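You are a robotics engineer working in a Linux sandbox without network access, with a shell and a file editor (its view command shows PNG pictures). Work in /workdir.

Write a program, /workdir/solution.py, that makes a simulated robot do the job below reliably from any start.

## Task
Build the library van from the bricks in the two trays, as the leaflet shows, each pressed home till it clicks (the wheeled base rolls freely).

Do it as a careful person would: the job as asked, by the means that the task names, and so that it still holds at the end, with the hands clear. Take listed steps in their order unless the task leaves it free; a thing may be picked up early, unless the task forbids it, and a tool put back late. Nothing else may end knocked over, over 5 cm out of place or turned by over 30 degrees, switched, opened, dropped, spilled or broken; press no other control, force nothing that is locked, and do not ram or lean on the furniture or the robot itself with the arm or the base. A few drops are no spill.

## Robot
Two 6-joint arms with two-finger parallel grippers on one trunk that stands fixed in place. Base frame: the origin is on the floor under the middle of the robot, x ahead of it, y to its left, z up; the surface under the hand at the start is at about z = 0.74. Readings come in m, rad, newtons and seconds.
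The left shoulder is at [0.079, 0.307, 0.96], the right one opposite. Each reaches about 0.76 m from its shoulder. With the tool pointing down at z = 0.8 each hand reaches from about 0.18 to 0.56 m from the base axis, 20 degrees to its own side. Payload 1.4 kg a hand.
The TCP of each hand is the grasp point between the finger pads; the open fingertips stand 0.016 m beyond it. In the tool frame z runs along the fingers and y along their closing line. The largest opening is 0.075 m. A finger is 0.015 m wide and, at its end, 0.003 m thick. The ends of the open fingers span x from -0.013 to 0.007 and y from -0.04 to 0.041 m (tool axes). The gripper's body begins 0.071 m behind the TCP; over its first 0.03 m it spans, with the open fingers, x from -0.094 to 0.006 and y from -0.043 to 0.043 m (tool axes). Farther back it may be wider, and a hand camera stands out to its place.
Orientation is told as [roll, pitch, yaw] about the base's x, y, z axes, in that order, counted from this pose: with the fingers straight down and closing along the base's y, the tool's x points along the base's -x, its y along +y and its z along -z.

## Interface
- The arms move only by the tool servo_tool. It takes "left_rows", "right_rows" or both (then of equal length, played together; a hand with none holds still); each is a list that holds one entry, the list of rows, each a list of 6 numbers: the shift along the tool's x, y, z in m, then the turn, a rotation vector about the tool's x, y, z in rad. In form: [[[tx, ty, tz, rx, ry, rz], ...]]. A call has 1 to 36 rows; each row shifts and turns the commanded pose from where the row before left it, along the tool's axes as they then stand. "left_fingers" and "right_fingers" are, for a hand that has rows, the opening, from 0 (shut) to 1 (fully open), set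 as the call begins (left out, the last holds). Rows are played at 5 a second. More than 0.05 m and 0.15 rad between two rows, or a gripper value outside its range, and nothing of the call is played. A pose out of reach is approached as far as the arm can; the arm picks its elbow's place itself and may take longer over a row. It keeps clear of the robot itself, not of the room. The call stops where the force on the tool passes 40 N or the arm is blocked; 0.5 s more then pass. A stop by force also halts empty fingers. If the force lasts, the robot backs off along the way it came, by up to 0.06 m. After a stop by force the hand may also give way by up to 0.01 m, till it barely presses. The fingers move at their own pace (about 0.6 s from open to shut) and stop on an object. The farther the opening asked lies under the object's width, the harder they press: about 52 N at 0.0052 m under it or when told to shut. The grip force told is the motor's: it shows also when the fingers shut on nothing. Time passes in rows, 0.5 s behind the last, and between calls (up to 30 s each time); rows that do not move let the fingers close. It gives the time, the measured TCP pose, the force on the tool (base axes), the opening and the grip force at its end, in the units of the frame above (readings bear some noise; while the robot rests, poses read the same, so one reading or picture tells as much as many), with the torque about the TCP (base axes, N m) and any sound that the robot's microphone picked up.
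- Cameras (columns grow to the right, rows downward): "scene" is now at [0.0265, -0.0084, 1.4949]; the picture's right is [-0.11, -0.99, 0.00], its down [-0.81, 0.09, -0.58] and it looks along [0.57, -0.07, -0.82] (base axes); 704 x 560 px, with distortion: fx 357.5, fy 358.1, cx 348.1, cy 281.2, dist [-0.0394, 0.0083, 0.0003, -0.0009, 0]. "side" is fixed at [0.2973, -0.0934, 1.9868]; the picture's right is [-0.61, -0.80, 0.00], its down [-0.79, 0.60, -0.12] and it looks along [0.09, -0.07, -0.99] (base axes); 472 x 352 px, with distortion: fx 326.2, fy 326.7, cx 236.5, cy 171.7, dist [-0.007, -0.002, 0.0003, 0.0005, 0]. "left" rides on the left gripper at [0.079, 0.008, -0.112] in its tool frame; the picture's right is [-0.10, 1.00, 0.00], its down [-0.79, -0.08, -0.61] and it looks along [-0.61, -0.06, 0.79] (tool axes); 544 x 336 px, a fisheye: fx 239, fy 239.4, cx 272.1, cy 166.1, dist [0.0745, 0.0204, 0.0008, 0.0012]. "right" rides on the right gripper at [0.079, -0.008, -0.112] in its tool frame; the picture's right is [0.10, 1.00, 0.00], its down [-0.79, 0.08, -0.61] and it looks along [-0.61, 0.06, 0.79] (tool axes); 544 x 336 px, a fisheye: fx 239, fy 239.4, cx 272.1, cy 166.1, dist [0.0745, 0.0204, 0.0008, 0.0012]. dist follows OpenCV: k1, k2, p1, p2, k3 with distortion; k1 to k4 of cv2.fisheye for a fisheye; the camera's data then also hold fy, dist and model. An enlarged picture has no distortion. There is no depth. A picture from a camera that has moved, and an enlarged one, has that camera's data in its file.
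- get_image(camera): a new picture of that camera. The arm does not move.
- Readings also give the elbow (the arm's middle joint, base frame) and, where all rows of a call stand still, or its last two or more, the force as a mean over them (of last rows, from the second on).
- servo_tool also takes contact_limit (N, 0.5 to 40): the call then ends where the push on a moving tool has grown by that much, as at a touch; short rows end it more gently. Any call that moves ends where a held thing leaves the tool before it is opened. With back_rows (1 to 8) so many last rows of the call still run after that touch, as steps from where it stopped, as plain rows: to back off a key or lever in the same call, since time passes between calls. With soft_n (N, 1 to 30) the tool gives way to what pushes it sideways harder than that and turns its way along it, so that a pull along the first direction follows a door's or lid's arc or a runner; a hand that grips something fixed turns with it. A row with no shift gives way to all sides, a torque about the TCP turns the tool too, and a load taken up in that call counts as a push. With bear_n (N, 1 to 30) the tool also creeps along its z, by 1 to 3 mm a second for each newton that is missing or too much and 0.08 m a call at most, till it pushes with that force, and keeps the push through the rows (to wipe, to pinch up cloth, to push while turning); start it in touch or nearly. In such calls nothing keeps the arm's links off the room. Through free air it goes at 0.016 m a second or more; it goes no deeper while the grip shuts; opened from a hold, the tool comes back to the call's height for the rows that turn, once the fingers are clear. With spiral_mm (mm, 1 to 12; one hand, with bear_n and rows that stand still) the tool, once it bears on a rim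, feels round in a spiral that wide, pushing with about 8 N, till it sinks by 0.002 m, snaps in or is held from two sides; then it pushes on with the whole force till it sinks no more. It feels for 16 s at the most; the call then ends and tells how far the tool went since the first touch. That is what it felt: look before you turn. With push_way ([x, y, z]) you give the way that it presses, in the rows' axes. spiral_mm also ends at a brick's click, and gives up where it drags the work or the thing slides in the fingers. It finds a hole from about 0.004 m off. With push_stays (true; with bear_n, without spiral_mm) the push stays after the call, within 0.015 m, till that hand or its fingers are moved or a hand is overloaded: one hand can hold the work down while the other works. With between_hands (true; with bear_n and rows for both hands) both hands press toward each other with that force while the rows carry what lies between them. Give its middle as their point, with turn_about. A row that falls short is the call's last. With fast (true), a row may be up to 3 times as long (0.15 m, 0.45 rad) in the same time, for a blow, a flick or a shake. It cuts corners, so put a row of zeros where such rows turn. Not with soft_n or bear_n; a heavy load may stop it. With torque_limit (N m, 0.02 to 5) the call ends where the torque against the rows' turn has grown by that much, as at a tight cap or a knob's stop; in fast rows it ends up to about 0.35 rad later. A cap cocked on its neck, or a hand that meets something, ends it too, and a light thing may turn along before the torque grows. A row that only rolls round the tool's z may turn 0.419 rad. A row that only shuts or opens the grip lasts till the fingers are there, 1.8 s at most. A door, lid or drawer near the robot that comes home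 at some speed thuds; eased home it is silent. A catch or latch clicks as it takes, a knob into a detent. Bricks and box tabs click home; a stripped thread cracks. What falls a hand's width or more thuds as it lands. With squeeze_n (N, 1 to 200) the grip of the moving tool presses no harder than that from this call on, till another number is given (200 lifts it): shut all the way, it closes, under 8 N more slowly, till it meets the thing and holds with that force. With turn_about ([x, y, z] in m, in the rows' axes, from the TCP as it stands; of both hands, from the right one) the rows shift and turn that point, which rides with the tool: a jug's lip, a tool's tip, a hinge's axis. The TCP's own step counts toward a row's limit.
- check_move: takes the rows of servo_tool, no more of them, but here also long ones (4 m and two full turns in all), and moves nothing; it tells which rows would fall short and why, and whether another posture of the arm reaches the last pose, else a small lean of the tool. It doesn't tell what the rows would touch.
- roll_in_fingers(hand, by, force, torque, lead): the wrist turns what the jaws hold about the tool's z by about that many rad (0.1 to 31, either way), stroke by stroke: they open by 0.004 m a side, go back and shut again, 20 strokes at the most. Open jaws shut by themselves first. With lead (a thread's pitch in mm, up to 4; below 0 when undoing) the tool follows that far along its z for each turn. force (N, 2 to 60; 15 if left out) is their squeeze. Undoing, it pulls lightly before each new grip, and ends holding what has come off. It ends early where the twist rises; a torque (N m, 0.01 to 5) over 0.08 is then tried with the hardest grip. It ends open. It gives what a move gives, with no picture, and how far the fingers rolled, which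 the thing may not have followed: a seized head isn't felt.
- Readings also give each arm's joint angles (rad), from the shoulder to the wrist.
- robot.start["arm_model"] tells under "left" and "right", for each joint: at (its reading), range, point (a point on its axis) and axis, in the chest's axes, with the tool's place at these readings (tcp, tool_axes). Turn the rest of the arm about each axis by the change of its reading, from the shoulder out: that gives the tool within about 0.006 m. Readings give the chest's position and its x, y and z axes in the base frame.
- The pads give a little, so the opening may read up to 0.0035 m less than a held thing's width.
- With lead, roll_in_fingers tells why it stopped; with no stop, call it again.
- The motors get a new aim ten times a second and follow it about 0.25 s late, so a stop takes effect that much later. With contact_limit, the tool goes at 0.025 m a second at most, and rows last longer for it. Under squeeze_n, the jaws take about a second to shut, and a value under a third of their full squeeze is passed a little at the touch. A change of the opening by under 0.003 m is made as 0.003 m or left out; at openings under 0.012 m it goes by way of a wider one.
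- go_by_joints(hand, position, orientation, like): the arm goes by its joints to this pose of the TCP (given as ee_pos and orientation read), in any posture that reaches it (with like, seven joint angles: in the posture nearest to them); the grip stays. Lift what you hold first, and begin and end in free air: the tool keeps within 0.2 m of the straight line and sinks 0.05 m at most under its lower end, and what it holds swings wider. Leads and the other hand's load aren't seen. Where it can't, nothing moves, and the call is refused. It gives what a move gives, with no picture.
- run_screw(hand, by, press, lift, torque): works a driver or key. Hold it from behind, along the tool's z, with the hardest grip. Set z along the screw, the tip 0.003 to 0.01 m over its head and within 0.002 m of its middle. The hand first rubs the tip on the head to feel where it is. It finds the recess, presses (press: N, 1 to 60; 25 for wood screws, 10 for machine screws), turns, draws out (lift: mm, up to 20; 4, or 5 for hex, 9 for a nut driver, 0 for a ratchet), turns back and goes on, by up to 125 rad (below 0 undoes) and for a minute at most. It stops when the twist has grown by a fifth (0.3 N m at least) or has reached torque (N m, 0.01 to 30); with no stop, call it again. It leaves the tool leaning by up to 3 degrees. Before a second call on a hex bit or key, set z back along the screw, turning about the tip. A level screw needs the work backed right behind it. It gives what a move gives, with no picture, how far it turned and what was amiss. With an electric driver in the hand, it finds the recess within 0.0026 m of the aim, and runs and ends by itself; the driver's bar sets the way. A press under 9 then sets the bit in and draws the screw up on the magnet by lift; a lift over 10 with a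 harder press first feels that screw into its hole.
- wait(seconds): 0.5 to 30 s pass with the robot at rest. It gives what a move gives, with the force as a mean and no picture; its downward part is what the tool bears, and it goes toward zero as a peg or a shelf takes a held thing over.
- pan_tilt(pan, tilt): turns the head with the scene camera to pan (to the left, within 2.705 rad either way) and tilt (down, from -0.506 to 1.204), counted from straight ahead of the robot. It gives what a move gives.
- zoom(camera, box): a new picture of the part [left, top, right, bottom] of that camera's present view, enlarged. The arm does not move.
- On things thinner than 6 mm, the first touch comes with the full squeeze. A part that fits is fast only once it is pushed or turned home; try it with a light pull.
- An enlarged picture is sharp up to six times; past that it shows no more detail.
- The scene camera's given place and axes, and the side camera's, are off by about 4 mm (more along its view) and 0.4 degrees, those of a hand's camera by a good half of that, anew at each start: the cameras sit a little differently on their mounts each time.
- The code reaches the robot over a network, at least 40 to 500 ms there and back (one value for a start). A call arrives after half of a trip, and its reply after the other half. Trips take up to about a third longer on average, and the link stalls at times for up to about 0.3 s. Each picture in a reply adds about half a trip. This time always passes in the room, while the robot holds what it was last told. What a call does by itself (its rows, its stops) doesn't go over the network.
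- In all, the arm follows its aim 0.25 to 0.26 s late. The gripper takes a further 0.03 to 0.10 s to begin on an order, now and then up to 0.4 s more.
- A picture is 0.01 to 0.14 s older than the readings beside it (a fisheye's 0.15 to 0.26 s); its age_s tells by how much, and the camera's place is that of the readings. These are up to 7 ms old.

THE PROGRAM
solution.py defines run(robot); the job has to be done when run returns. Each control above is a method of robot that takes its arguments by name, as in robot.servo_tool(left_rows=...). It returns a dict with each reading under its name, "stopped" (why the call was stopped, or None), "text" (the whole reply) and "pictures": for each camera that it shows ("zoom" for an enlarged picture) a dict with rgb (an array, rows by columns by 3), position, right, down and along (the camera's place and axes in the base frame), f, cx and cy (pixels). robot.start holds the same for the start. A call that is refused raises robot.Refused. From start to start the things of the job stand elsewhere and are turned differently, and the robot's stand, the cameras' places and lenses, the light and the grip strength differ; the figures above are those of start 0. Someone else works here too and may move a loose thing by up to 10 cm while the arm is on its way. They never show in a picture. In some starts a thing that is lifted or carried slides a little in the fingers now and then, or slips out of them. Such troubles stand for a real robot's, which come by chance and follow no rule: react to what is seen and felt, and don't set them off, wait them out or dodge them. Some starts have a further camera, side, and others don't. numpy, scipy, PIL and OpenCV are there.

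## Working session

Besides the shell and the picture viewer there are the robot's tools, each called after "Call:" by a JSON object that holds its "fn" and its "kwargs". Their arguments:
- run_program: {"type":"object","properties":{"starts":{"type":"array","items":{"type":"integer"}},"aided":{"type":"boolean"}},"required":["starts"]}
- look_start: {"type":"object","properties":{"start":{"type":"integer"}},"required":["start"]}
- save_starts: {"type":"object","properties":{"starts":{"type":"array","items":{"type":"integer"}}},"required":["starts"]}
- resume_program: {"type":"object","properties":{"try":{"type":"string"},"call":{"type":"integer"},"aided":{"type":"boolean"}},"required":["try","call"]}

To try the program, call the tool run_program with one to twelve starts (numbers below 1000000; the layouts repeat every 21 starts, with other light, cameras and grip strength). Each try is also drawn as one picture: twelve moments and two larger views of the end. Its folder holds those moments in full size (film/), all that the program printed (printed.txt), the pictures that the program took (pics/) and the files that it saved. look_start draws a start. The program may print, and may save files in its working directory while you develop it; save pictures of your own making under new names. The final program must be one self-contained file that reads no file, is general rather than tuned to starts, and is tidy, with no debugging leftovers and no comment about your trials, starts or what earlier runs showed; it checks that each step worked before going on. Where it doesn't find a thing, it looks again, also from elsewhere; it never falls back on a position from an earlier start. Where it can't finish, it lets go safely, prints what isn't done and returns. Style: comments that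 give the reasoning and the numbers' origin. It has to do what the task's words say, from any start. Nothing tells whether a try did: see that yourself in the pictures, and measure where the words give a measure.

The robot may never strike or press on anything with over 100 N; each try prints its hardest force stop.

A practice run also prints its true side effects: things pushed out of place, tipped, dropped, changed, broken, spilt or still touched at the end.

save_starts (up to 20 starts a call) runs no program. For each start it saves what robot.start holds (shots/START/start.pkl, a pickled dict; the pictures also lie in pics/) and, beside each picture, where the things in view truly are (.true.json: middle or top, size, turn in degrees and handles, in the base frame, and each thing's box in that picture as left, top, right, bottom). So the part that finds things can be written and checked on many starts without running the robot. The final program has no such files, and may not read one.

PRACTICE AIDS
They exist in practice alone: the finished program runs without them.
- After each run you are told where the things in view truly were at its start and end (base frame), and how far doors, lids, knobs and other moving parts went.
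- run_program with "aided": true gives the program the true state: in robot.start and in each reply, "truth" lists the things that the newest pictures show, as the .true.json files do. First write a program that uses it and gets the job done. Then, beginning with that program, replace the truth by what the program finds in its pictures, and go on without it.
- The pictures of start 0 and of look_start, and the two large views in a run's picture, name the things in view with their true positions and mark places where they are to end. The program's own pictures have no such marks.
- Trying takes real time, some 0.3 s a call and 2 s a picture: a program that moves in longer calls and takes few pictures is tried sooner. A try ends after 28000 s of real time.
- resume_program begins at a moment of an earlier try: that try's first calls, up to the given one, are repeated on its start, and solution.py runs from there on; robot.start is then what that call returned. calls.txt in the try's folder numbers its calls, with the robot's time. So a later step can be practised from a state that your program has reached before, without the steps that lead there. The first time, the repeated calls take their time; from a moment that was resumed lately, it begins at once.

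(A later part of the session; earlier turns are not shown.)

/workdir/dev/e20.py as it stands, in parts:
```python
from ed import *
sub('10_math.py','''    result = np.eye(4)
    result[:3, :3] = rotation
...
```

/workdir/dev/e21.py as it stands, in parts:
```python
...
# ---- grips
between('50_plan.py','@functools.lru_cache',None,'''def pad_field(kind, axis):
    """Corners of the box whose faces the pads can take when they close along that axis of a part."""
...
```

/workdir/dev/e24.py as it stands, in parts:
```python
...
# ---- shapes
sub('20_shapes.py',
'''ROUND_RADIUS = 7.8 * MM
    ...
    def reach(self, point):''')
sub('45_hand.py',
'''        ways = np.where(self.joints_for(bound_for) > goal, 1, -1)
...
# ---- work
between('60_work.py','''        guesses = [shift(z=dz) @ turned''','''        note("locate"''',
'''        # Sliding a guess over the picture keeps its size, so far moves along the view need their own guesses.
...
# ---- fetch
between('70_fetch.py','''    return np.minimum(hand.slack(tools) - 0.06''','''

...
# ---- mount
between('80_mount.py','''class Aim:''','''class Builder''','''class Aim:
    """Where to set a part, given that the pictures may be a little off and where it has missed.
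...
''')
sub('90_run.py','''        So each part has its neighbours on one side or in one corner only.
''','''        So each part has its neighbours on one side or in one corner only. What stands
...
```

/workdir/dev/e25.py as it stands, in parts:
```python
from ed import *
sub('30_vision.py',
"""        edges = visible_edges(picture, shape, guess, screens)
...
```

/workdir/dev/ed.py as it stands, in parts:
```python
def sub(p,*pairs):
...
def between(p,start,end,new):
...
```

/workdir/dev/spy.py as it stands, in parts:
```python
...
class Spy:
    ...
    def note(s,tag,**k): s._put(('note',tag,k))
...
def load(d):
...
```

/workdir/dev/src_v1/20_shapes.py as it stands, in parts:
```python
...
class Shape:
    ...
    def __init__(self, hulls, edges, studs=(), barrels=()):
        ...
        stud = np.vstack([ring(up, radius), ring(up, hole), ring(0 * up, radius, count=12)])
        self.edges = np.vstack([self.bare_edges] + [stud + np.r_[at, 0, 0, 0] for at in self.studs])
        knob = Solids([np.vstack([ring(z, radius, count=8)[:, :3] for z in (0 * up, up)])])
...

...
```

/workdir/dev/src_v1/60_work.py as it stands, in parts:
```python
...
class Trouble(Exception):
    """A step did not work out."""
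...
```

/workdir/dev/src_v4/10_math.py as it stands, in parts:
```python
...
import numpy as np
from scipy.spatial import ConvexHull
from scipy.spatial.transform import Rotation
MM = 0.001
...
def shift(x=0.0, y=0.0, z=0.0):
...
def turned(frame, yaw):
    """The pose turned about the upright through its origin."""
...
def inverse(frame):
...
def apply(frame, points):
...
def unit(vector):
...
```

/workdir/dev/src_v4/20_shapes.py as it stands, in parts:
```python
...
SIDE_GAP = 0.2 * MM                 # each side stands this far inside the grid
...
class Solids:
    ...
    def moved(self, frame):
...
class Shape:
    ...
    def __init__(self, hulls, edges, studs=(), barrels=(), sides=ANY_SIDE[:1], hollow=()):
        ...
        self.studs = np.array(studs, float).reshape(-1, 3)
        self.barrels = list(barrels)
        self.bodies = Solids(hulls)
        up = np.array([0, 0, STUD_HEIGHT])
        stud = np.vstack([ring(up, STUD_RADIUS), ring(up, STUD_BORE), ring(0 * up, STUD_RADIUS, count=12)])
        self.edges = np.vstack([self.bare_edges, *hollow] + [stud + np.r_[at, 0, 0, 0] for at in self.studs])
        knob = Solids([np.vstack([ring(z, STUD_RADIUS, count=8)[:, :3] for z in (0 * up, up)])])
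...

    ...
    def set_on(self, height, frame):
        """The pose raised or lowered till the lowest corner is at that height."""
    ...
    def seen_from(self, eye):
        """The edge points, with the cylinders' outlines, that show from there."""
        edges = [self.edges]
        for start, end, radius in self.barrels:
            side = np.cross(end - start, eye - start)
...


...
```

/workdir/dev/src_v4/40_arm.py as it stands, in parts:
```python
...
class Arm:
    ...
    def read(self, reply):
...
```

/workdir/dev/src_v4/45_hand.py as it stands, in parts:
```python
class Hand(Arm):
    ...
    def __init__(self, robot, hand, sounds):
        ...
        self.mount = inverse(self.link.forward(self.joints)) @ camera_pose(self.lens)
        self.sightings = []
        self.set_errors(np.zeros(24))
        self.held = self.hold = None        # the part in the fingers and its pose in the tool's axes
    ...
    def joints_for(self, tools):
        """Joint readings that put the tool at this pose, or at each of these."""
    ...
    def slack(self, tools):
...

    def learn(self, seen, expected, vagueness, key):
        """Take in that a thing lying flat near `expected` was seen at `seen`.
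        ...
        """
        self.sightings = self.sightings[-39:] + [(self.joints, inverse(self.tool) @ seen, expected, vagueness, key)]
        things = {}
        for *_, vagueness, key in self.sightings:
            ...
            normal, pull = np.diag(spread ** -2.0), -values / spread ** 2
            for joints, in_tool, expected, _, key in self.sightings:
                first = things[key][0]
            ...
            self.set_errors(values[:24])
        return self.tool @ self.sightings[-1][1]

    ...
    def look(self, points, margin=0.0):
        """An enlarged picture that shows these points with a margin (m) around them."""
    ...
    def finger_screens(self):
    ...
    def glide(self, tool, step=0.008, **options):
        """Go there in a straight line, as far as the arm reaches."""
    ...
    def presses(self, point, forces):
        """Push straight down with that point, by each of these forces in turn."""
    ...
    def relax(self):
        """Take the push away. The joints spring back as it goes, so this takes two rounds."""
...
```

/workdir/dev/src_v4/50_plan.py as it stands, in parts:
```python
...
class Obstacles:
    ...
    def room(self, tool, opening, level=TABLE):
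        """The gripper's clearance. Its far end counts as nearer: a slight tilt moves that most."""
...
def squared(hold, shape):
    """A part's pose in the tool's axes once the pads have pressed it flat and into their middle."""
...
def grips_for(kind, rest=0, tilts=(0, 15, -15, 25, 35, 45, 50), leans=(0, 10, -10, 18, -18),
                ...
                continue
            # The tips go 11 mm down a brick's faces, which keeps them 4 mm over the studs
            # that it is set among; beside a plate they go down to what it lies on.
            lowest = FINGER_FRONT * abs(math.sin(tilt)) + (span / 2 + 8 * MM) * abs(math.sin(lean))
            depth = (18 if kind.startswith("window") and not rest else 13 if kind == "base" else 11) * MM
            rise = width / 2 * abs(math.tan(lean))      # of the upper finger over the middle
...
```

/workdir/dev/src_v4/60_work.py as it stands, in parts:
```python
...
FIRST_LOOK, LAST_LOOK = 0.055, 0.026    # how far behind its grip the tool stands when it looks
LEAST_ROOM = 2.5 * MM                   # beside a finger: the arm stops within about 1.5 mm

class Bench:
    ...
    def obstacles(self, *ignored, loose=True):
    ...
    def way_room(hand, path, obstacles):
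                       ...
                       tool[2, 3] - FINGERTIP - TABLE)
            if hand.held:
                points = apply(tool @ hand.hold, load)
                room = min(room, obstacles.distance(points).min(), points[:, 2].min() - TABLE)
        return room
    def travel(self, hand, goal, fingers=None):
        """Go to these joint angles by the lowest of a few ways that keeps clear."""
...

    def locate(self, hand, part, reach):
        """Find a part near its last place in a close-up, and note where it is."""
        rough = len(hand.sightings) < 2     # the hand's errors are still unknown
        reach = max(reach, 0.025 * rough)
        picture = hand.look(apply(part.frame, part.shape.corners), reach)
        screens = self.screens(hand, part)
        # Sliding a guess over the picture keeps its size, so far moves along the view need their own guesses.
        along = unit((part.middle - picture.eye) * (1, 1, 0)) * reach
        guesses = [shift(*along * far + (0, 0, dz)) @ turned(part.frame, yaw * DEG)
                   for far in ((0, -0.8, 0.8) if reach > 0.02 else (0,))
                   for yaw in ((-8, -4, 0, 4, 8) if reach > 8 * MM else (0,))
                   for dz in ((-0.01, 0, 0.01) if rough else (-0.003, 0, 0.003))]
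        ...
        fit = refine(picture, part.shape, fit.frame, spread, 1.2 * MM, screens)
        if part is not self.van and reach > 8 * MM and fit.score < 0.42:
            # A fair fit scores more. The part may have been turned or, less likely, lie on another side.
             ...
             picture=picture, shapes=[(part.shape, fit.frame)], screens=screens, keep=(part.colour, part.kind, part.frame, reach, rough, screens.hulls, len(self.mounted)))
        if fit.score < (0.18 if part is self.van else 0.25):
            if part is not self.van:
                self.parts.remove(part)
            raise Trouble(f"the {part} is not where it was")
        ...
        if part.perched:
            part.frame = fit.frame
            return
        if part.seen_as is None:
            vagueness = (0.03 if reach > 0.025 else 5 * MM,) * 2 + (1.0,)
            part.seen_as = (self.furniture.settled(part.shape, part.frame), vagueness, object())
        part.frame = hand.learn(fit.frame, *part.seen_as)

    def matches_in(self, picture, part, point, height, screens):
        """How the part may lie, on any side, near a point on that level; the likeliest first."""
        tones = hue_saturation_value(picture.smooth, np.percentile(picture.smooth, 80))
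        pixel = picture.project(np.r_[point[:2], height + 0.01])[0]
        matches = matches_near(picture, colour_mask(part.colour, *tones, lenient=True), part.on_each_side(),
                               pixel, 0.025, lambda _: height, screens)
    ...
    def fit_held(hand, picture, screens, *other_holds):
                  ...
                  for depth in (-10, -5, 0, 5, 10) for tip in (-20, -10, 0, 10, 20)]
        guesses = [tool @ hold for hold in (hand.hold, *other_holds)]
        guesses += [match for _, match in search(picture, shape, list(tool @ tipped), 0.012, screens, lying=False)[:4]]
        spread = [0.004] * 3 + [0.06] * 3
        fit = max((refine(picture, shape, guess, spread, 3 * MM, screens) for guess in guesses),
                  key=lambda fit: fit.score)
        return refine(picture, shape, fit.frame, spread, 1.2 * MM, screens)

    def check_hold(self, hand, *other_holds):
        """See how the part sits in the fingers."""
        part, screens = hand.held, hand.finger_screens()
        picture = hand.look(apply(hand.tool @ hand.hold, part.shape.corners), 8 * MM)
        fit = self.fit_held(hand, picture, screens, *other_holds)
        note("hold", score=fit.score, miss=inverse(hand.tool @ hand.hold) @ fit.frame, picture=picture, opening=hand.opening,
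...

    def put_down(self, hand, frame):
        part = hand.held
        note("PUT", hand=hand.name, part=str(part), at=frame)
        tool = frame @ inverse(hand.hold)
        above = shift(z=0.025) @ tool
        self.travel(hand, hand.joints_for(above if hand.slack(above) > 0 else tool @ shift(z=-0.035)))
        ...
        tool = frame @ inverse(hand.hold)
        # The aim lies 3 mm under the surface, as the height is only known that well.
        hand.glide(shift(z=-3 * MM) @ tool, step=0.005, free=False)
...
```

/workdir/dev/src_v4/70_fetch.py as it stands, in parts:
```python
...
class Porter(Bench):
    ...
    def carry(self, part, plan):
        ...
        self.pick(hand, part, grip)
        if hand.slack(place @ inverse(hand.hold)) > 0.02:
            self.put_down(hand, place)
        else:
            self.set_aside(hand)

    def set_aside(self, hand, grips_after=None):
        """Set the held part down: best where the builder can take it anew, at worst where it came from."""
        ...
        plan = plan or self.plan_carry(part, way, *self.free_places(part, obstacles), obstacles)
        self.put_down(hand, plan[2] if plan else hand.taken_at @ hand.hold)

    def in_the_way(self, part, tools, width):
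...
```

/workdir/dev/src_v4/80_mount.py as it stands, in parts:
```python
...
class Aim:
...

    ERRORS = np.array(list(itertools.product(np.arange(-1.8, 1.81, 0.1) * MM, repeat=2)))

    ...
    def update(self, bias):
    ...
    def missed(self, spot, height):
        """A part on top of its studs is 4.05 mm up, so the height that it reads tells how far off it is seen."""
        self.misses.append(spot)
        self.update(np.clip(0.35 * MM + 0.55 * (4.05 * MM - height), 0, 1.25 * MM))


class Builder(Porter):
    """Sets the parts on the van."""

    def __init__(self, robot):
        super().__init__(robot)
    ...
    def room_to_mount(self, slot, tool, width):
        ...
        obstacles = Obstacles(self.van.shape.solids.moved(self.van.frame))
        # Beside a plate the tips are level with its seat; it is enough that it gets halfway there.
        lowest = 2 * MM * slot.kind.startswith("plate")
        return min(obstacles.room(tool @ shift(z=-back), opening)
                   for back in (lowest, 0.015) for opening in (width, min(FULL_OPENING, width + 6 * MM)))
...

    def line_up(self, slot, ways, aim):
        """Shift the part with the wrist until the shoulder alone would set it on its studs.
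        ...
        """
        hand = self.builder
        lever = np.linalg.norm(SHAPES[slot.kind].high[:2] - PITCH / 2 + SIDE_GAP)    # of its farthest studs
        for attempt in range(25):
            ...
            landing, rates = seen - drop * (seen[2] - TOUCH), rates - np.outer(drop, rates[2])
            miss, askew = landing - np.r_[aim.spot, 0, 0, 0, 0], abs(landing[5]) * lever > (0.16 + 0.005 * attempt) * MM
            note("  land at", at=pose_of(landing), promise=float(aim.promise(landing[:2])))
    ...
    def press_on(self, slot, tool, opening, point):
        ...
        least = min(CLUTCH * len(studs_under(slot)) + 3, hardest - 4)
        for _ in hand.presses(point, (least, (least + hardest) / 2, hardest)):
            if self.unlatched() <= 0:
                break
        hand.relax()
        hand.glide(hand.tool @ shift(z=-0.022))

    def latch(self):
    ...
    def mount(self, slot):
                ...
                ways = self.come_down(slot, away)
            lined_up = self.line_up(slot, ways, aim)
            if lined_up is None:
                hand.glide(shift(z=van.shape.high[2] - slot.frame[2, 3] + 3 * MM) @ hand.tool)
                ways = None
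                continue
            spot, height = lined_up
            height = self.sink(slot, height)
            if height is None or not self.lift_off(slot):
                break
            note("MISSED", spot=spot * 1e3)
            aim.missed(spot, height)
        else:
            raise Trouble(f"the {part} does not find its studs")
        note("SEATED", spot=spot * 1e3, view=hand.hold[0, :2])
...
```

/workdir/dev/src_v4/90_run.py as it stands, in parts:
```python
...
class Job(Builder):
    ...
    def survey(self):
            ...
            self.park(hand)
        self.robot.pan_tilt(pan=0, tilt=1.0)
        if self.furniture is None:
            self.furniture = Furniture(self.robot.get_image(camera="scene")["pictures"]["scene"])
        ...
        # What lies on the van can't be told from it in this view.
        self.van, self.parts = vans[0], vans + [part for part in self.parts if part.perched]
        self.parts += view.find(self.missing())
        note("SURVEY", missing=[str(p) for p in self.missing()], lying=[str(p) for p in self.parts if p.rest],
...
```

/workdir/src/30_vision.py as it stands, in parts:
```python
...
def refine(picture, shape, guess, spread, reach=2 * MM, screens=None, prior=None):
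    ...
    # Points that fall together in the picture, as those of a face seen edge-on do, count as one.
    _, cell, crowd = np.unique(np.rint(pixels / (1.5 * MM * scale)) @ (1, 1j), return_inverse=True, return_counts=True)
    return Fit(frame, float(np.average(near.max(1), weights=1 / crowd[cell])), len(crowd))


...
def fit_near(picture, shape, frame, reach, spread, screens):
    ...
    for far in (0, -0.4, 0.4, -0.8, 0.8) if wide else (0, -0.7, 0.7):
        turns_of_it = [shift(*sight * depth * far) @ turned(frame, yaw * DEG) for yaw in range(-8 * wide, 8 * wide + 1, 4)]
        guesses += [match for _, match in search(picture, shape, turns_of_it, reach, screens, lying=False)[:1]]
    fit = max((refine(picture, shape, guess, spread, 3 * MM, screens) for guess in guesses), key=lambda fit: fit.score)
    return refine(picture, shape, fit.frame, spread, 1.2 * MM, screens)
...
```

View /workdir/dev/m1.png

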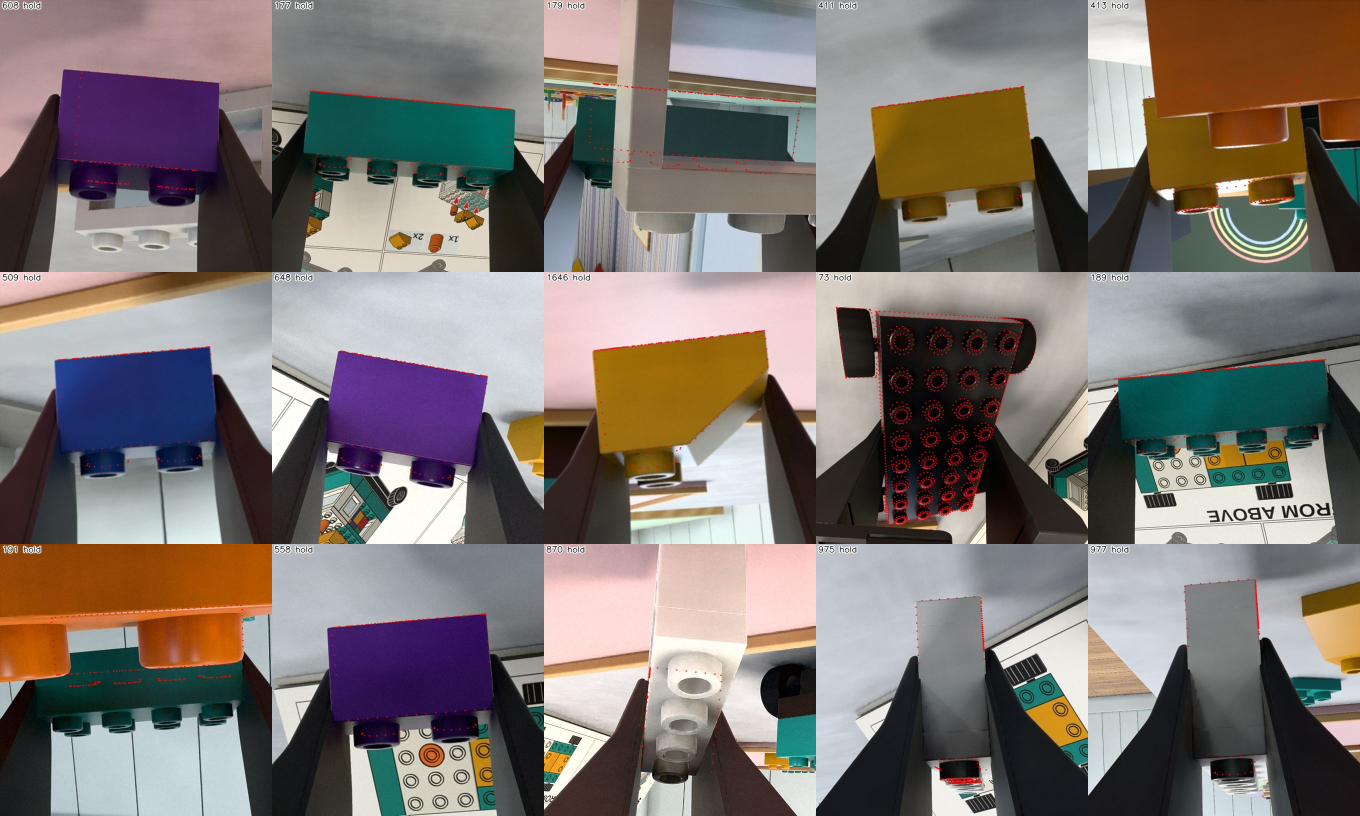

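```bash
cd /workdir && cat > dev/e26.py <<'E'
from ed import *
sub('20_shapes.py',
"self.barrels = list(barrels)\n","self.barrels, self.hollow = list(barrels), list(hollow)\n",
"np.vstack([self.bare_edges, *hollow] + [","np.vstack([self.bare_edges] + [",
"""        edges = [self.edges]
""","""        edges = [self.edges] + (self.hollow if unit(eye)[2] < -0.25 else [])    # edge-on, the underside shows nothing
""")
sub('30_vision.py',
"""        turns_of_it = [shift(*sight * depth * far) @ turned(frame, yaw * DEG) for yaw in range(-8 * wide, 8 * wide + 1, 4)]
        guesses += [match for _, match in search(picture, shape, turns_of_it, reach, screens, lying=False)[:1]]
""","""        yawed = [shift(*sight * depth * far) @ turned(frame, yaw * DEG) for yaw in ((-8, -4, 0, 4, 8) if wide else (0,))]
        guesses += [match for _, match in search(picture, shape, yawed, reach, screens, lying=False)[:1]]
""")
sub('45_hand.py',
"        self.sightings = []\n","        self.sightings = []                 # the last ones of the van and of other parts, 20 of each\n",
"""    def learn(self, seen, expected, vagueness, key):""","""    def learn(self, seen, of_van, expected, vagueness, key):""",
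"""        self.sightings = self.sightings[-39:] + [(self.joints, inverse(self.tool) @ seen, expected, vagueness, key)]
""","""        others, alike = ([old for old in self.sightings if old[0] == group] for group in (not of_van, of_van))
        self.sightings = others + alike[-19:] + [(of_van, self.joints, inverse(self.tool) @ seen, expected, vagueness, key)]
""",
"for joints, in_tool, expected, _, key in self.sightings:","for _, joints, in_tool, expected, _, key in self.sightings:",
"        return self.tool @ self.sightings[-1][1]","        return self.tool @ in_tool")
sub('50_plan.py',
"""            # The tips go 11 mm down a brick's faces, which keeps them 4 mm over the studs
""","""            # The tips go 9 mm down a brick's faces, which keeps them well over the studs
""",
"13 if kind == \"base\" else 11) * MM","13 if kind == \"base\" else 9) * MM")
between('60_work.py','    def locate(self, hand, part, reach):','        if part is not self.van and reach > 8 * MM and fit.score < 0.42:',
'''    def locate(self, hand, part, reach):
        """Find a part near its last place in a close-up, and note where it is."""
        rough = len(hand.sightings) < 2     # the hand's errors are still unknown
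        reach = max(reach, 0.025 * rough)
        picture = hand.look(apply(part.frame, part.shape.corners), reach)
        screens = self.screens(hand, part)
        spread = [0.01] * 3 + [0.1] * 3 if rough or part.perched else lying_spread(0.005, 0.005, 0.02, 0.1)
        fit = fit_near(picture, part.shape, part.frame, reach, spread, screens)
        if part is self.van:
            fit = in_right_row(picture, part.shape, fit, spread, screens)
''')
sub('60_work.py',
"        if part is not self.van and reach > 8 * MM and fit.score < 0.42:","        elif reach > 8 * MM and fit.score < 0.42:",
"""        if fit.score < (0.18 if part is self.van else 0.25):
            if part is not self.van:
""","""        if fit.score < (0.2 if part is self.van else 0.25) or not self.has_colour(picture, part, fit.frame, screens):
            if reach < WIDEST_LOOK:
                part.seen_as = None
                return self.locate(hand, part, WIDEST_LOOK)
            if part is not self.van:
""",
"""            part.frame = fit.frame
            return
""","""            part.frame = fit.frame
            return None
""",
"""        part.frame = hand.learn(fit.frame, *part.seen_as)

""","""        part.frame = hand.learn(fit.frame, part is self.van, *part.seen_as)
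        return None

    @staticmethod
    def colour_in(picture, colour):
        return colour_mask(colour, *hue_saturation_value(picture.smooth, np.percentile(picture.smooth, 80)), True)

    def has_colour(self, picture, part, frame, screens):
        \"\"\"Whether what lies there has the part's colour; the one-by-two bricks differ in nothing else.\"\"\"
        if part.colour not in HUES:
            return True
        inside = silhouette(picture, part.shape.bodies.moved(frame))
        return (inside & (self.colour_in(picture, part.colour) | silhouette(picture, screens))).sum() > inside.sum() / 3

""",
"""        if part.seen_as is None:
            vagueness = (0.03 if reach > 0.025 else 5 * MM,) * 2 + (1.0,)
""","""        moved = np.linalg.norm((fit.frame - part.frame)[:2, 3]) > (0.03 if rough else 0.012)
        if part.seen_as is None or moved:
            vagueness = (0.03 if moved else 5 * MM,) * 2 + (1.0,)
""",
"""        tones = hue_saturation_value(picture.smooth, np.percentile(picture.smooth, 80))
""","",
"""colour_mask(part.colour, *tones, lenient=True), part.on_each_side(),""","""self.colour_in(picture, part.colour), part.on_each_side(),""",
"LEAST_ROOM = 2.5 * MM ","WIDEST_LOOK = 0.04                      # a part that is farther from its place is left to the scene camera\nLEAST_ROOM = 2.5 * MM ",
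"""        if hand.held:
            solids += hand.held.shape.solids.moved(hand.tool @ hand.hold)
""","""        if hand.held not in (None, target):
            solids += hand.held.shape.solids.moved(hand.tool @ hand.hold)
""",
"""        guesses = [tool @ hold for hold in (hand.hold, *other_holds)]
        guesses += [match for _, match in search(picture, shape, list(tool @ tipped), 0.012, screens, lying=False)[:4]]
        spread = [0.004] * 3 + [0.06] * 3
        fit = max((refine(picture, shape, guess, spread, 3 * MM, screens) for guess in guesses),
                  key=lambda fit: fit.score)
""","""        # Seen from the side, a brick looks much the same when it is tipped, so what is expected counts for more.
        guesses = [(1.15, tool @ hold) for hold in (hand.hold, *other_holds)] + [
            (1, match) for _, match in search(picture, shape, list(tool @ tipped), 0.012, screens, lying=False)[:4]]
        spread = [0.004] * 3 + [0.06] * 3
        _, fit = max(((weight, refine(picture, shape, guess, spread, 3 * MM, screens)) for weight, guess in guesses),
                     key=lambda pair: pair[0] * pair[1].score)
""",
"""        part, screens = hand.held, hand.finger_screens()
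        picture = hand.look(apply(hand.tool @ hand.hold, part.shape.corners), 8 * MM)
""","""        part = hand.held
        part.frame = hand.tool @ hand.hold
        picture, screens = hand.look(apply(part.frame, part.shape.corners), 8 * MM), self.screens(hand, part)
""")
between('60_work.py','    def put_down(self, hand, frame):','        # The aim lies 3 mm under',
'''    def landing(self, hand, frame, planned):
        """The tool's pose that gives the held part that pose, though it may have slid or tipped since the plan
        was made. Without room for that, the part is set down as it hangs."""
        shape, tool = hand.held.shape, frame @ inverse(hand.hold)
        if hand.slack(tool) > 0.02 and self.obstacles(hand.held).room(tool, hand.opening) > MM:
            return tool
        return shape.set_on(apply(frame, shape.corners)[:, 2].min(), planned @ hand.hold) @ inverse(hand.hold)

    def put_down(self, hand, frame, planned):
        part, tool = hand.held, self.landing(hand, frame, planned)
        note("PUT", hand=hand.name, part=str(part), at=frame)
        above = shift(z=0.025) @ tool
        self.travel(hand, hand.joints_for(above if hand.slack(above) > 0 else tool @ shift(z=-0.035)))
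        with contextlib.suppress(Trouble):      # what can't be made out is set down by feel
            self.check_hold(hand)
        tool = self.landing(hand, frame, planned)
''')
sub('70_fetch.py',
"""        if hand.slack(place @ inverse(hand.hold)) > 0.02:
            self.put_down(hand, place)
        else:
            self.set_aside(hand)
""","""        self.put_down(hand, place, place @ inverse(squared(inverse(grip.tool), part.shape)))
""",
"""        self.put_down(hand, plan[2] if plan else hand.taken_at @ hand.hold)
""","""        place = plan[2] if plan else hand.taken_at @ hand.hold
        self.put_down(hand, place, place @ inverse(hand.hold))
""")
sub('80_mount.py',
"np.arange(-1.8, 1.81, 0.1)","np.arange(-2.4, 2.41, 0.1)",
"""1.25 * MM))

""","""1.25 * MM))

    def met_neighbour(self, spot):
        \"\"\"A part that touches its neighbour is just past its place.\"\"\"
        self.update(SIDE_GAP - spot @ self.view)

""",
"""        # Beside a plate the tips are level with its seat; it is enough that it gets halfway there.
        lowest = 2 * MM * slot.kind.startswith("plate")
""","""        # A held part reads up to 2 mm low, and tips that open against studs pry the van apart.
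        # Beside a plate the tips are level with its seat; it is enough that it gets halfway there.
        lowest = 2 * MM if slot.kind.startswith("plate") else -2 * MM
""",
"def line_up(self, slot, ways, aim):","def line_up(self, slot, ways, aim, away):",
"""        hand = self.builder
        lever = np.linalg.norm(""","""        hand, gaps = self.builder, []
        lever = np.linalg.norm(""",
"""            miss, askew = landing - np.r_[aim.spot""","""            # If it comes no nearer to a neighbour on the camera's side, it is pushing the van along.
            gaps = gaps[-2:] + [(aim.spot - landing[:2]) @ aim.view]
            if away[:2] @ aim.view < -0.5 and len(gaps) == 3 and min(gaps) > 0.4 * MM > np.ptp(gaps):
                note("NEIGHBOUR", gaps=np.array(gaps) * 1e3)
                aim.met_neighbour(landing[:2])
            miss, askew = landing - np.r_[aim.spot""",
"self.line_up(slot, ways, aim)\n","self.line_up(slot, ways, aim, away)\n",
"""                ways = None
                continue
            spot, height = lined_up
            height = self.sink(slot, height)
            if height is None or not self.lift_off(slot):
                break
            note("MISSED", spot=spot * 1e3)
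            aim.missed(spot, height)
""","""                ways = None
            else:
                spot, height = lined_up
                height = self.sink(slot, height)
                if height is None or not self.lift_off(slot):
                    break
                note("MISSED", spot=spot * 1e3)
                aim.missed(spot, height)
            self.locate(hand, van, 6 * MM)      # it may have rolled
""",
"""        for _ in hand.presses(point, (least, (least + hardest) / 2, hardest)):
            if self.unlatched() <= 0:
                break
        hand.relax()
        hand.glide(hand.tool @ shift(z=-0.022))
""","""        for force in hand.presses(point, (least, (least + hardest) / 2, hardest)):
            in_the_air = hand.force[2] < 0.5 * force - 4 and not hand.stopped
            if self.unlatched() <= 0 or in_the_air:
                break
        hand.relax()
        hand.glide(van.frame @ tool @ shift(z=-0.022) if in_the_air else hand.tool @ shift(z=-0.022))
        van.seen_as = None
        if in_the_air:
            raise Trouble(f"the fingertips did not bear on the {slot}")
""")
sub('90_run.py',
"        self.robot.pan_tilt(pan=0, tilt=1.0)\n","        self.hands[0].read(self.robot.pan_tilt(pan=0, tilt=1.0))\n",
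"""        self.van, self.parts = vans[0], vans + [part for part in self.parts if part.perched]
""","""        self.van, self.parts = vans[0], vans + [part for part in self.parts if part.perched and part is not self.van]
""")
E
cd dev && python e26.py && cd .. && python - <<'E'
import sys; sys.path.insert(0,'/workdir/dev')
from spy import load
L=[x for x in load('runs/031_start69') if x[0]=='pan_tilt'];print(sorted(L[0][2]))
E
python dev/v5.py runs/031_start{64,73} | grep -v round & python dev/dry.py 0 1 2 3 5 6 7 8 25 31 32 33 35 36 37 38 39 40 | cut -c1-120 ; wait
```

```text
['chest axes', 'chest position', 'head pan, tilt', 'left_contact_force', 'left_ee_pos', 'left_elbow', 'left_grasp_force', 'left_grip_width', 'left_joint angles', 'left_orientation', 'left_torque', 'pictures', 'right_contact_force', 'right_ee_pos', 'right_elbow', 'right_grasp_force', 'right_grip_width', 'right_joint angles', 'right_orientation', 'right_torque', 'stopped', 'text', 'time']
64
whi 0.88/0.95 tea 0.67/0.98 red 0.99/1.00 yel 0.98/1.00 blu 0.93/0.99 gre 0.94/0.99 pur 0.95/0.99 ora 1.00/1.00
  61 base 0.34 [0 0 0 0 0 0]
  177 brick 2x4 0.52 [ 0  0 -5 19  0  0] -> 0.49 [0 0 0 0 0 0]
  179 brick 2x4 0.34 [ 4  0 -5  1  0 -1] -> 0.46 [11 -2 -2 -7  2 -2]
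  411 brick 1x2 0.51 [-1 -1  1 18  3  1]
  413 brick 1x2 0.32 [  0   2   1 -13   0   0] -> 0.34 [  0   2   2 -17   0  -1]
  608 brick 1x2 0.50 [ 3 -7 -7 20  0 -1] -> 0.47 [0 0 0 0 0 0]
73
tea 0.94/0.98 red 1.00/1.00 yel 0.95/0.99 blu 0.85/0.93 gre 0.99/0.99 pur 0.83/0.99 ora 0.98/1.00 whi 0.59/0.93
  56 base 0.32 [-1  0  0  0  0  0]
  59 base 0.28 [0 0 0 0 0 0]
  190 brick 2x4 0.52 [-3 -1  1  0  9  0]
  266 slope 2x4 0.37 [-2  2 -5 10  0 -3] -> 0.35 [0 1 0 0 0 2]
  509 brick 1x2 0.48 [ 0 -2 -2 17  0  0] -> 0.45 [ 0 -1  0  0  0  0]
  648 brick 1x2 0.54 [ 1 -6 -2 19 -5  1] -> 0.52 [ 1 -5  1  2 -6  3]
  1646 slope 2x2 0.51 [ 0  0 -5 18  1 -1]Traceback (most recent call last):
  File "/workdir/dev/dry.py", line 27, in <module>
    if j.step(): break
       ~~~~~~^^
  File "/workdir/src/90_run.py", line 118, in step
    if self.prepare_site():
       ~~~~~~~~~~~~~~~~~^^
  File "/workdir/src/70_fetch.py", line 267, in prepare_site
    self.clear_away(part, self.site[None, :3, 3])
    ~~~~~~~~~~~~~~~^^^^^^^^^^^^^^^^^^^^^^^^^^^^^^
  File "/workdir/src/70_fetch.py", line 131, in clear_away
    return self.carry(part, plan)
           ~~~~~~~~~~^^^^^^^^^^^^
  File "/workdir/src/70_fetch.py", line 107, in carry
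    self.put_down(hand, place, place @ inverse(squared(inverse(grip.tool), part.shape)))
    ~~~~~~~~~~~~~^^^^^^^^^^^^^^^^^^^^^^^^^^^^^^^^^^^^^^^^^^^^^^^^^^^^^^^^^^^^^^^^^^^^^^^
TypeError: Dry.put_down() takes 3 positional arguments but 4 were given
```

```bash
cd /workdir && cat > dev/e27.py <<'E'
from ed import *
sub('10_math.py',"import ConvexHull","import ConvexHull, cKDTree")
sub('30_vision.py',
"""    _, cell, crowd = np.unique(np.rint(pixels / (1.5 * MM * scale)) @ (1, 1j), return_inverse=True, return_counts=True)
    return Fit(frame, float(np.average(near.max(1), weights=1 / crowd[cell])), len(crowd))
""","""    shares = 1 / cKDTree(pixels).query_ball_point(pixels, MM * scale, return_length=True)
    return Fit(frame, float(np.average(near.max(1), weights=shares)), shares.sum())
""")
sub('60_work.py',"pair[0] * pair[1].score)","pair[0] * pair[1].score * pair[1].count)")
E
cd dev && python e27.py && cd .. && sed -i -E 's/def put_down\((\w+),(\w+),(\w+)\)/def put_down(\1,\2,\3,_p)/' dev/dry.py && python dev/v5.py runs/031_start{64,73,65,71,77} | grep "^  " | grep -v round & python dev/dry.py 0 1 2 3 5 6 7 8 25 31 32 33 35 36 37 38 39 40 | cut -c1-120 ; wait
```

```text
  61 base 0.34 [0 0 0 0 0 0]
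  177 brick 2x4 0.52 [ 0  0 -5 19  0  0] -> 0.52 [0 0 0 0 0 0]
  179 brick 2x4 0.34 [ 4  0 -5  1  0 -1] -> 0.44 [11 -2 -2 -7  2 -2]
  411 brick 1x2 0.51 [-1 -1  1 18  3  1] -> 0.48 [-1  2  3 10  3  0]
  413 brick 1x2 0.32 [  0   2   1 -13   0   0] -> 0.35 [  0   2   2 -17   0  -1]
  608 brick 1x2 0.50 [ 3 -7 -7 20  0 -1] -> 0.51 [0 0 0 0 0 0]
  56 base 0.32 [-1  0  0  0  0  0]
  59 base 0.28 [0 0 0 0 0 0]
  190 brick 2x4 0.52 [-3 -1  1  0  9  0]
  266 slope 2x4 0.37 [-2  2 -5 10  0 -3] -> 0.37 [0 1 0 0 0 2]
  509 brick 1x2 0.48 [ 0 -2 -2 17  0  0] -> 0.47 [ 0 -1  0  0  0  0]
  648 brick 1x2 0.54 [ 1 -6 -2 19 -5  1] -> 0.57 [ 1 -5  1  2 -6  3]
  1646 slope 2x2 0.51 [ 0  0 -5 18  1 -1] -> 0.43 [0 0 0 0 0 0]
  45 base 0.31 [0 0 0 0 0 0]
  189 brick 2x4 0.41 [ 0  5 -4 17  0  0] -> 0.41 [ 0  1 -1  2  0 -1]
  191 brick 2x4 0.30 [  4 -17 -11  -2  -2  -2]
  558 brick 1x2 0.52 [ 0 -2 -4 19  0 -1] -> 0.51 [ 0  0 -1 -1  0  0]
  1119 plate 2x4 0.43 [ 0  0 -5  3  0  0]
  42 base 0.34 [0 0 0 0 0 0]
  975 window 1x4 0.46 [-5 -1  0 -1 -3  1]
  977 window 1x4 0.55 [  2   0  -5   1 -10   0] -> 0.56 [1 0 1 0 1 0]
  1114 plate 2x4 0.42 [-3  0  0  0  0  1]
  81 base 0.37 [-2  5  0 10  0  0]
  807 window 1x4 0.33 [0 0 0 0 0 0]Traceback (most recent call last):
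  File "/workdir/dev/dry.py", line 27, in <module>
    if j.step(): break
       ~~~~~~^^
  File "/workdir/src/90_run.py", line 118, in step
    if self.prepare_site():
       ~~~~~~~~~~~~~~~~~^^
  File "/workdir/src/70_fetch.py", line 267, in prepare_site
    self.clear_away(part, self.site[None, :3, 3])
    ~~~~~~~~~~~~~~~^^^^^^^^^^^^^^^^^^^^^^^^^^^^^^
  File "/workdir/src/70_fetch.py", line 131, in clear_away
    return self.carry(part, plan)
           ~~~~~~~~~~^^^^^^^^^^^^
  File "/workdir/src/70_fetch.py", line 107, in carry
    self.put_down(hand, place, place @ inverse(squared(inverse(grip.tool), part.shape)))
    ~~~~~~~~~~~~~^^^^^^^^^^^^^^^^^^^^^^^^^^^^^^^^^^^^^^^^^^^^^^^^^^^^^^^^^^^^^^^^^^^^^^^
TypeError: Dry.put_down() takes 3 positional arguments but 4 were given
```

```bash
cd /workdir && ls && ls dev && wc -l src/*.py && ls runs | tail -30 && cat dev/dry.py
```

```text
dev
pics
runs
shots
solution.py
src
start0
__pycache__
a10.py
a11.py
a12.py
a13.py
a2.py
a3.py
a4.py
a5.py
a6.py
a7.py
a8.py
a9.py
b3.png
b5.png
bias.py
c1.pkl
c1.py
c2.py
c3.pkl
c3.py
c4.py
c5.py
c6.py
c7.py
dry.py
e1.py
e10.py
e11.py
e12.py
e13.py
e14.py
e15.py
e16.py
e17.py
e18.py
e19.py
e2.py
e20.py
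e21.py
e22.py
e23.py
e24.py
e25.py
e26.py
e27.py
e3.py
e4.py
e5.py
e6.py
e7.py
e8.py
e9.py
ed.py
f1.py
f2.py
go.py
gox.py
h.py
j1.py
j2.py
j3.py
k1.py
kin0.py
lib.py
m1.png
m2.png
mont.py
p1.py
plot.py
pr.py
q1.py
r9.py
s1.py
s2.py
s3.py
slides.py
spy.py
src_v1
src_v2
src_v3
src_v4
surveys
t1.py
t10.py
t11.py
t12.py
t2.py
t3.py
t4.py
t5.py
t6.py
t7.py
t8.py
t9.py
util.py
v1.py
v2.py
v3.py
v4.py
v5.py
x1.py
    97 src/10_math.py
   292 src/20_shapes.py
    34 src/25_gripper.py
   228 src/30_vision.py
   377 src/35_survey.py
   225 src/40_arm.py
   159 src/45_hand.py
   131 src/50_plan.py
   255 src/60_work.py
   272 src/70_fetch.py
   378 src/80_mount.py
   168 src/90_run.py
  2616 total
028_start31
028_start32
028_start33
028_start35
028_start36
028_start37
028_start38
028_start39
028_start40
029_start27
029_start29
029_start42
029_start44
029_start52
029_start53
029_start54
029_start56
029_start58
029_start61
030_start29
031_start64
031_start65
031_start66
031_start67
031_start68
031_start69
031_start71
031_start73
031_start75
031_start77
import sys,time,pickle; sys.path.insert(0,'/workdir/dev')
from util import *
import lib
os.chdir('/tmp')
class R: pass
class Dry(Job):
    def pick(s,hand,part,grip):
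        hand.held,hand.hold,hand.opening=part,squared(inverse(grip.tool),part.shape),grip.width
        s.log.append('%s:%s%s'%(hand.name[0].upper(),part.colour[:2],part.kind[0]+part.kind[-3::2])+('(%.1f r%.2f)'%(grip.cost,hand.link.reach(part.middle)) if grip.cost>2.5 else ''))
    def put_down(s,hand,frame,_p):
        hand.held.frame=s.furniture.settled(hand.held.shape,frame);hand.held=None;s.log[-1]+='>'
    def mount(s,slot):
        p=s.builder.held;s.builder.held=None;s.parts.remove(p);s.mounted.append(slot);s.van.shape=s.van.shape.joined(p.shape,slot.frame);s.sounds['click']+=1
        if not s.pressing_places(slot): s.log[-1]+='[nopress]'
        s.log[-1]+='*'
    def travel(s,*a): pass
    def locate(s,h,p,r):
        if r==.03: s.log.append("(PULL %s)"%p);p.frame=shift(*-PULL/2*unit((p.middle-h.link.points[0])*(1,1,0)))@p.frame
    def listen(s): return True
for n in sys.argv[1:]:
    r=R();r.start=pickle.load(open(f'/workdir/shots/{int(n)%21}/start.pkl','rb'));j=Dry(r);Hand.command=lambda *a,**k:0;j.log=[];t=time.time()
    j.furniture,j.parts=pickle.load(open(f'/workdir/dev/surveys/{n}.pkl','rb'));j.van=j.parts[0]
    for p in j.parts: p.shape=SHAPES[p.kind]
    j.choose_site()
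    try:
        for i in range(80):
            if j.step(): break
    except Trouble as e: j.log.append('!!'+str(e))
    print(n,j.builder.name,j.site[:3,3],'%.3f'%j.builder.link.reach(j.site[:3,3]),'moves',len(j.log),'mounted',len(j.mounted),'%.0fs'%(time.time()-t),' '.join(x for x in j.log if '(' in x or '!' in x or '[' in x),flush=True)
    if len(j.mounted)<20: print('   ',' '.join(j.log[-12:]))
```

```bash
cd /workdir && cat dev/lib.py dev/go.py dev/ed.py && cat solution.py
```

```text
import glob as _g
for _f in sorted(_g.glob('/workdir/src/*.py')): exec(compile(open(_f).read(),_f,'exec'))
np.set_printoptions(precision=3,suppress=True,linewidth=170)
import os as _os
_N=[0];SPY=[None];VERBOSE=[True]
def _ts(T):
    t=twist_of(T);return '['+' '.join('%.1f'%v for v in np.r_[t[:3]*1e3,t[3:]/DEG])+']'
def note(tag,picture=None,shapes=(),screens=None,keep=None,**k):
    n=SPY[0].n if SPY[0] else 0
    if keep is not None:
        with open('keep.pkl','ab') as o: _pk.dump(dict(n=n,tag=tag,keep=keep,k=k,camera=picture.camera,frames=[f for _,f in shapes]),o)
    def f(v):
        if isinstance(v,np.ndarray): return _ts(v) if v.shape==(4,4) else '['+' '.join('%.3g'%x for x in v.ravel())+']'
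        return '%.3g'%v if isinstance(v,float) else str(v)
    with open('notes.txt','a') as o: print(n,tag,*[f'{a}={f(v)}' for a,v in k.items()],file=o)
    if picture is not None:
        _os.makedirs('fits',exist_ok=True);im=picture.rgb[:,:,::-1].copy()
        for i,(shape,frame) in enumerate(shapes):
            e=visible_edges(picture,shape,frame,screens[i] if isinstance(screens,list) else screens)
            for u in picture.project(apply(frame,e[:,:3]))[0]:
                if abs(u).max()<5000: cv2.circle(im,(int(u[0]*16),int(u[1]*16)),12,[(0,0,255),(255,0,255),(255,100,0)][i%3],-1,cv2.LINE_AA,4)
        for c,w in(((255,255,255),3),((0,0,0),1)): cv2.putText(im,f'{n} {tag}',(4,16),0,.55,c,w,cv2.LINE_AA)
        _N[0]+=1;cv2.imwrite(f'fits/{n:04d}.jpg',im,[cv2.IMWRITE_JPEG_QUALITY,80])
import pickle as _pk,time as _time
STOP_AFTER=[99];T0=_time.time()
class Enough(Exception): pass
_SLOTS=[s for st in LEAFLET for s in st]
def checkpoint(job):
    n=SPY[0].n;_os.makedirs('ck',exist_ok=True)
    idx=lambda p: None if p is None else job.parts.index(p)
    S=dict(hands=[{k:v for k,v in h.__dict__.items() if k not in('robot','held','sounds','link')} for h in job.hands],held=[idx(h.held) for h in job.hands],
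        parts=job.parts,van=idx(job.van),furniture=job.furniture,mounted=[_SLOTS.index(s) for s in job.mounted],site=job.site,builder=job.builder and job.hands.index(job.builder),n=n,
        rest={k:v for k,v in job.__dict__.items() if k not in('robot','hands','parts','van','furniture','mounted','site','builder','failures')})
    _pk.dump(S,open(f'ck/{n:04d}.pkl','wb'));note('ck',real=int(_time.time()-T0),cpu=int(_time.process_time()),mounted=len(job.mounted))
    if len(job.mounted)>=STOP_AFTER[0]: raise Enough()
def restore(robot,path,start):
    S=_pk.load(open(path,'rb'));robot.start=_pk.load(open(f'/workdir/shots/{start%21}/start.pkl','rb'))
    job=Job(robot);job.parts=S['parts'];job.van=job.parts[S['van']];job.furniture=S['furniture'];job.mounted=[_SLOTS[i] for i in S['mounted']];job.site=S['site']
    for h,d,i in zip(job.hands,S['hands'],S['held']): d.pop('link',0);h.__dict__.update(d);h.held=None if i is None else job.parts[i]
    for p in job.parts: p.shape=SHAPES[p.kind]
    for s in job.mounted: job.van.shape=job.van.shape.joined(SHAPES[s.kind],s.frame)
    job.builder=None if S['builder'] is None else job.hands[S['builder']];job.__dict__.update(S['rest']);robot.n=S['n']
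    if 'sounds' not in S['rest']: job.sounds['click']=len(job.mounted);job.latched=(len(job.mounted),0)
    for h in job.hands: h.sounds=job.sounds
    return job
import sys
# usage: go.py stop_after [try call start]
stop=sys.argv[1]
body="Job(robot)" if len(sys.argv)<3 else f"restore(robot,'/workdir/runs/{sys.argv[2]}/ck/{int(sys.argv[3]):04d}.pkl',{sys.argv[2].split('start')[1]})"
open('/workdir/solution.py','w').write(f'''import os;os.environ["OMP_NUM_THREADS"]=os.environ["OPENBLAS_NUM_THREADS"]="1"
import sys; sys.path.insert(0,'/workdir/dev')
from lib import *
from spy import Spy
def run(robot):
    cv2.setNumThreads(1)
    robot=Spy(robot);SPY[0]=robot;STOP_AFTER[0]={stop}
    try: {body}.work()
    except Enough: pass
''')
def sub(p,*pairs):
    p='/workdir/src/'+p;s=open(p).read()
    for a,b in zip(pairs[::2],pairs[1::2]):
        assert s.count(a)==1,(p,a,s.count(a))
        s=s.replace(a,b)
    open(p,'w').write(s)
def between(p,start,end,new):
    p='/workdir/src/'+p;s=open(p).read()
    assert s.count(start)==1,(p,start,s.count(start))
    i=s.index(start);j=len(s) if end is None else s.index(end,i+1)
    open(p,'w').write(s[:i]+new+s[j:])
import os;os.environ["OMP_NUM_THREADS"]=os.environ["OPENBLAS_NUM_THREADS"]="1"
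import sys; sys.path.insert(0,'/workdir/dev')
from lib import *
from spy import Spy
def run(robot):
    cv2.setNumThreads(1)
    robot=Spy(robot);SPY[0]=robot;STOP_AFTER[0]=99
    try: Job(robot).work()
    except Enough: pass
```

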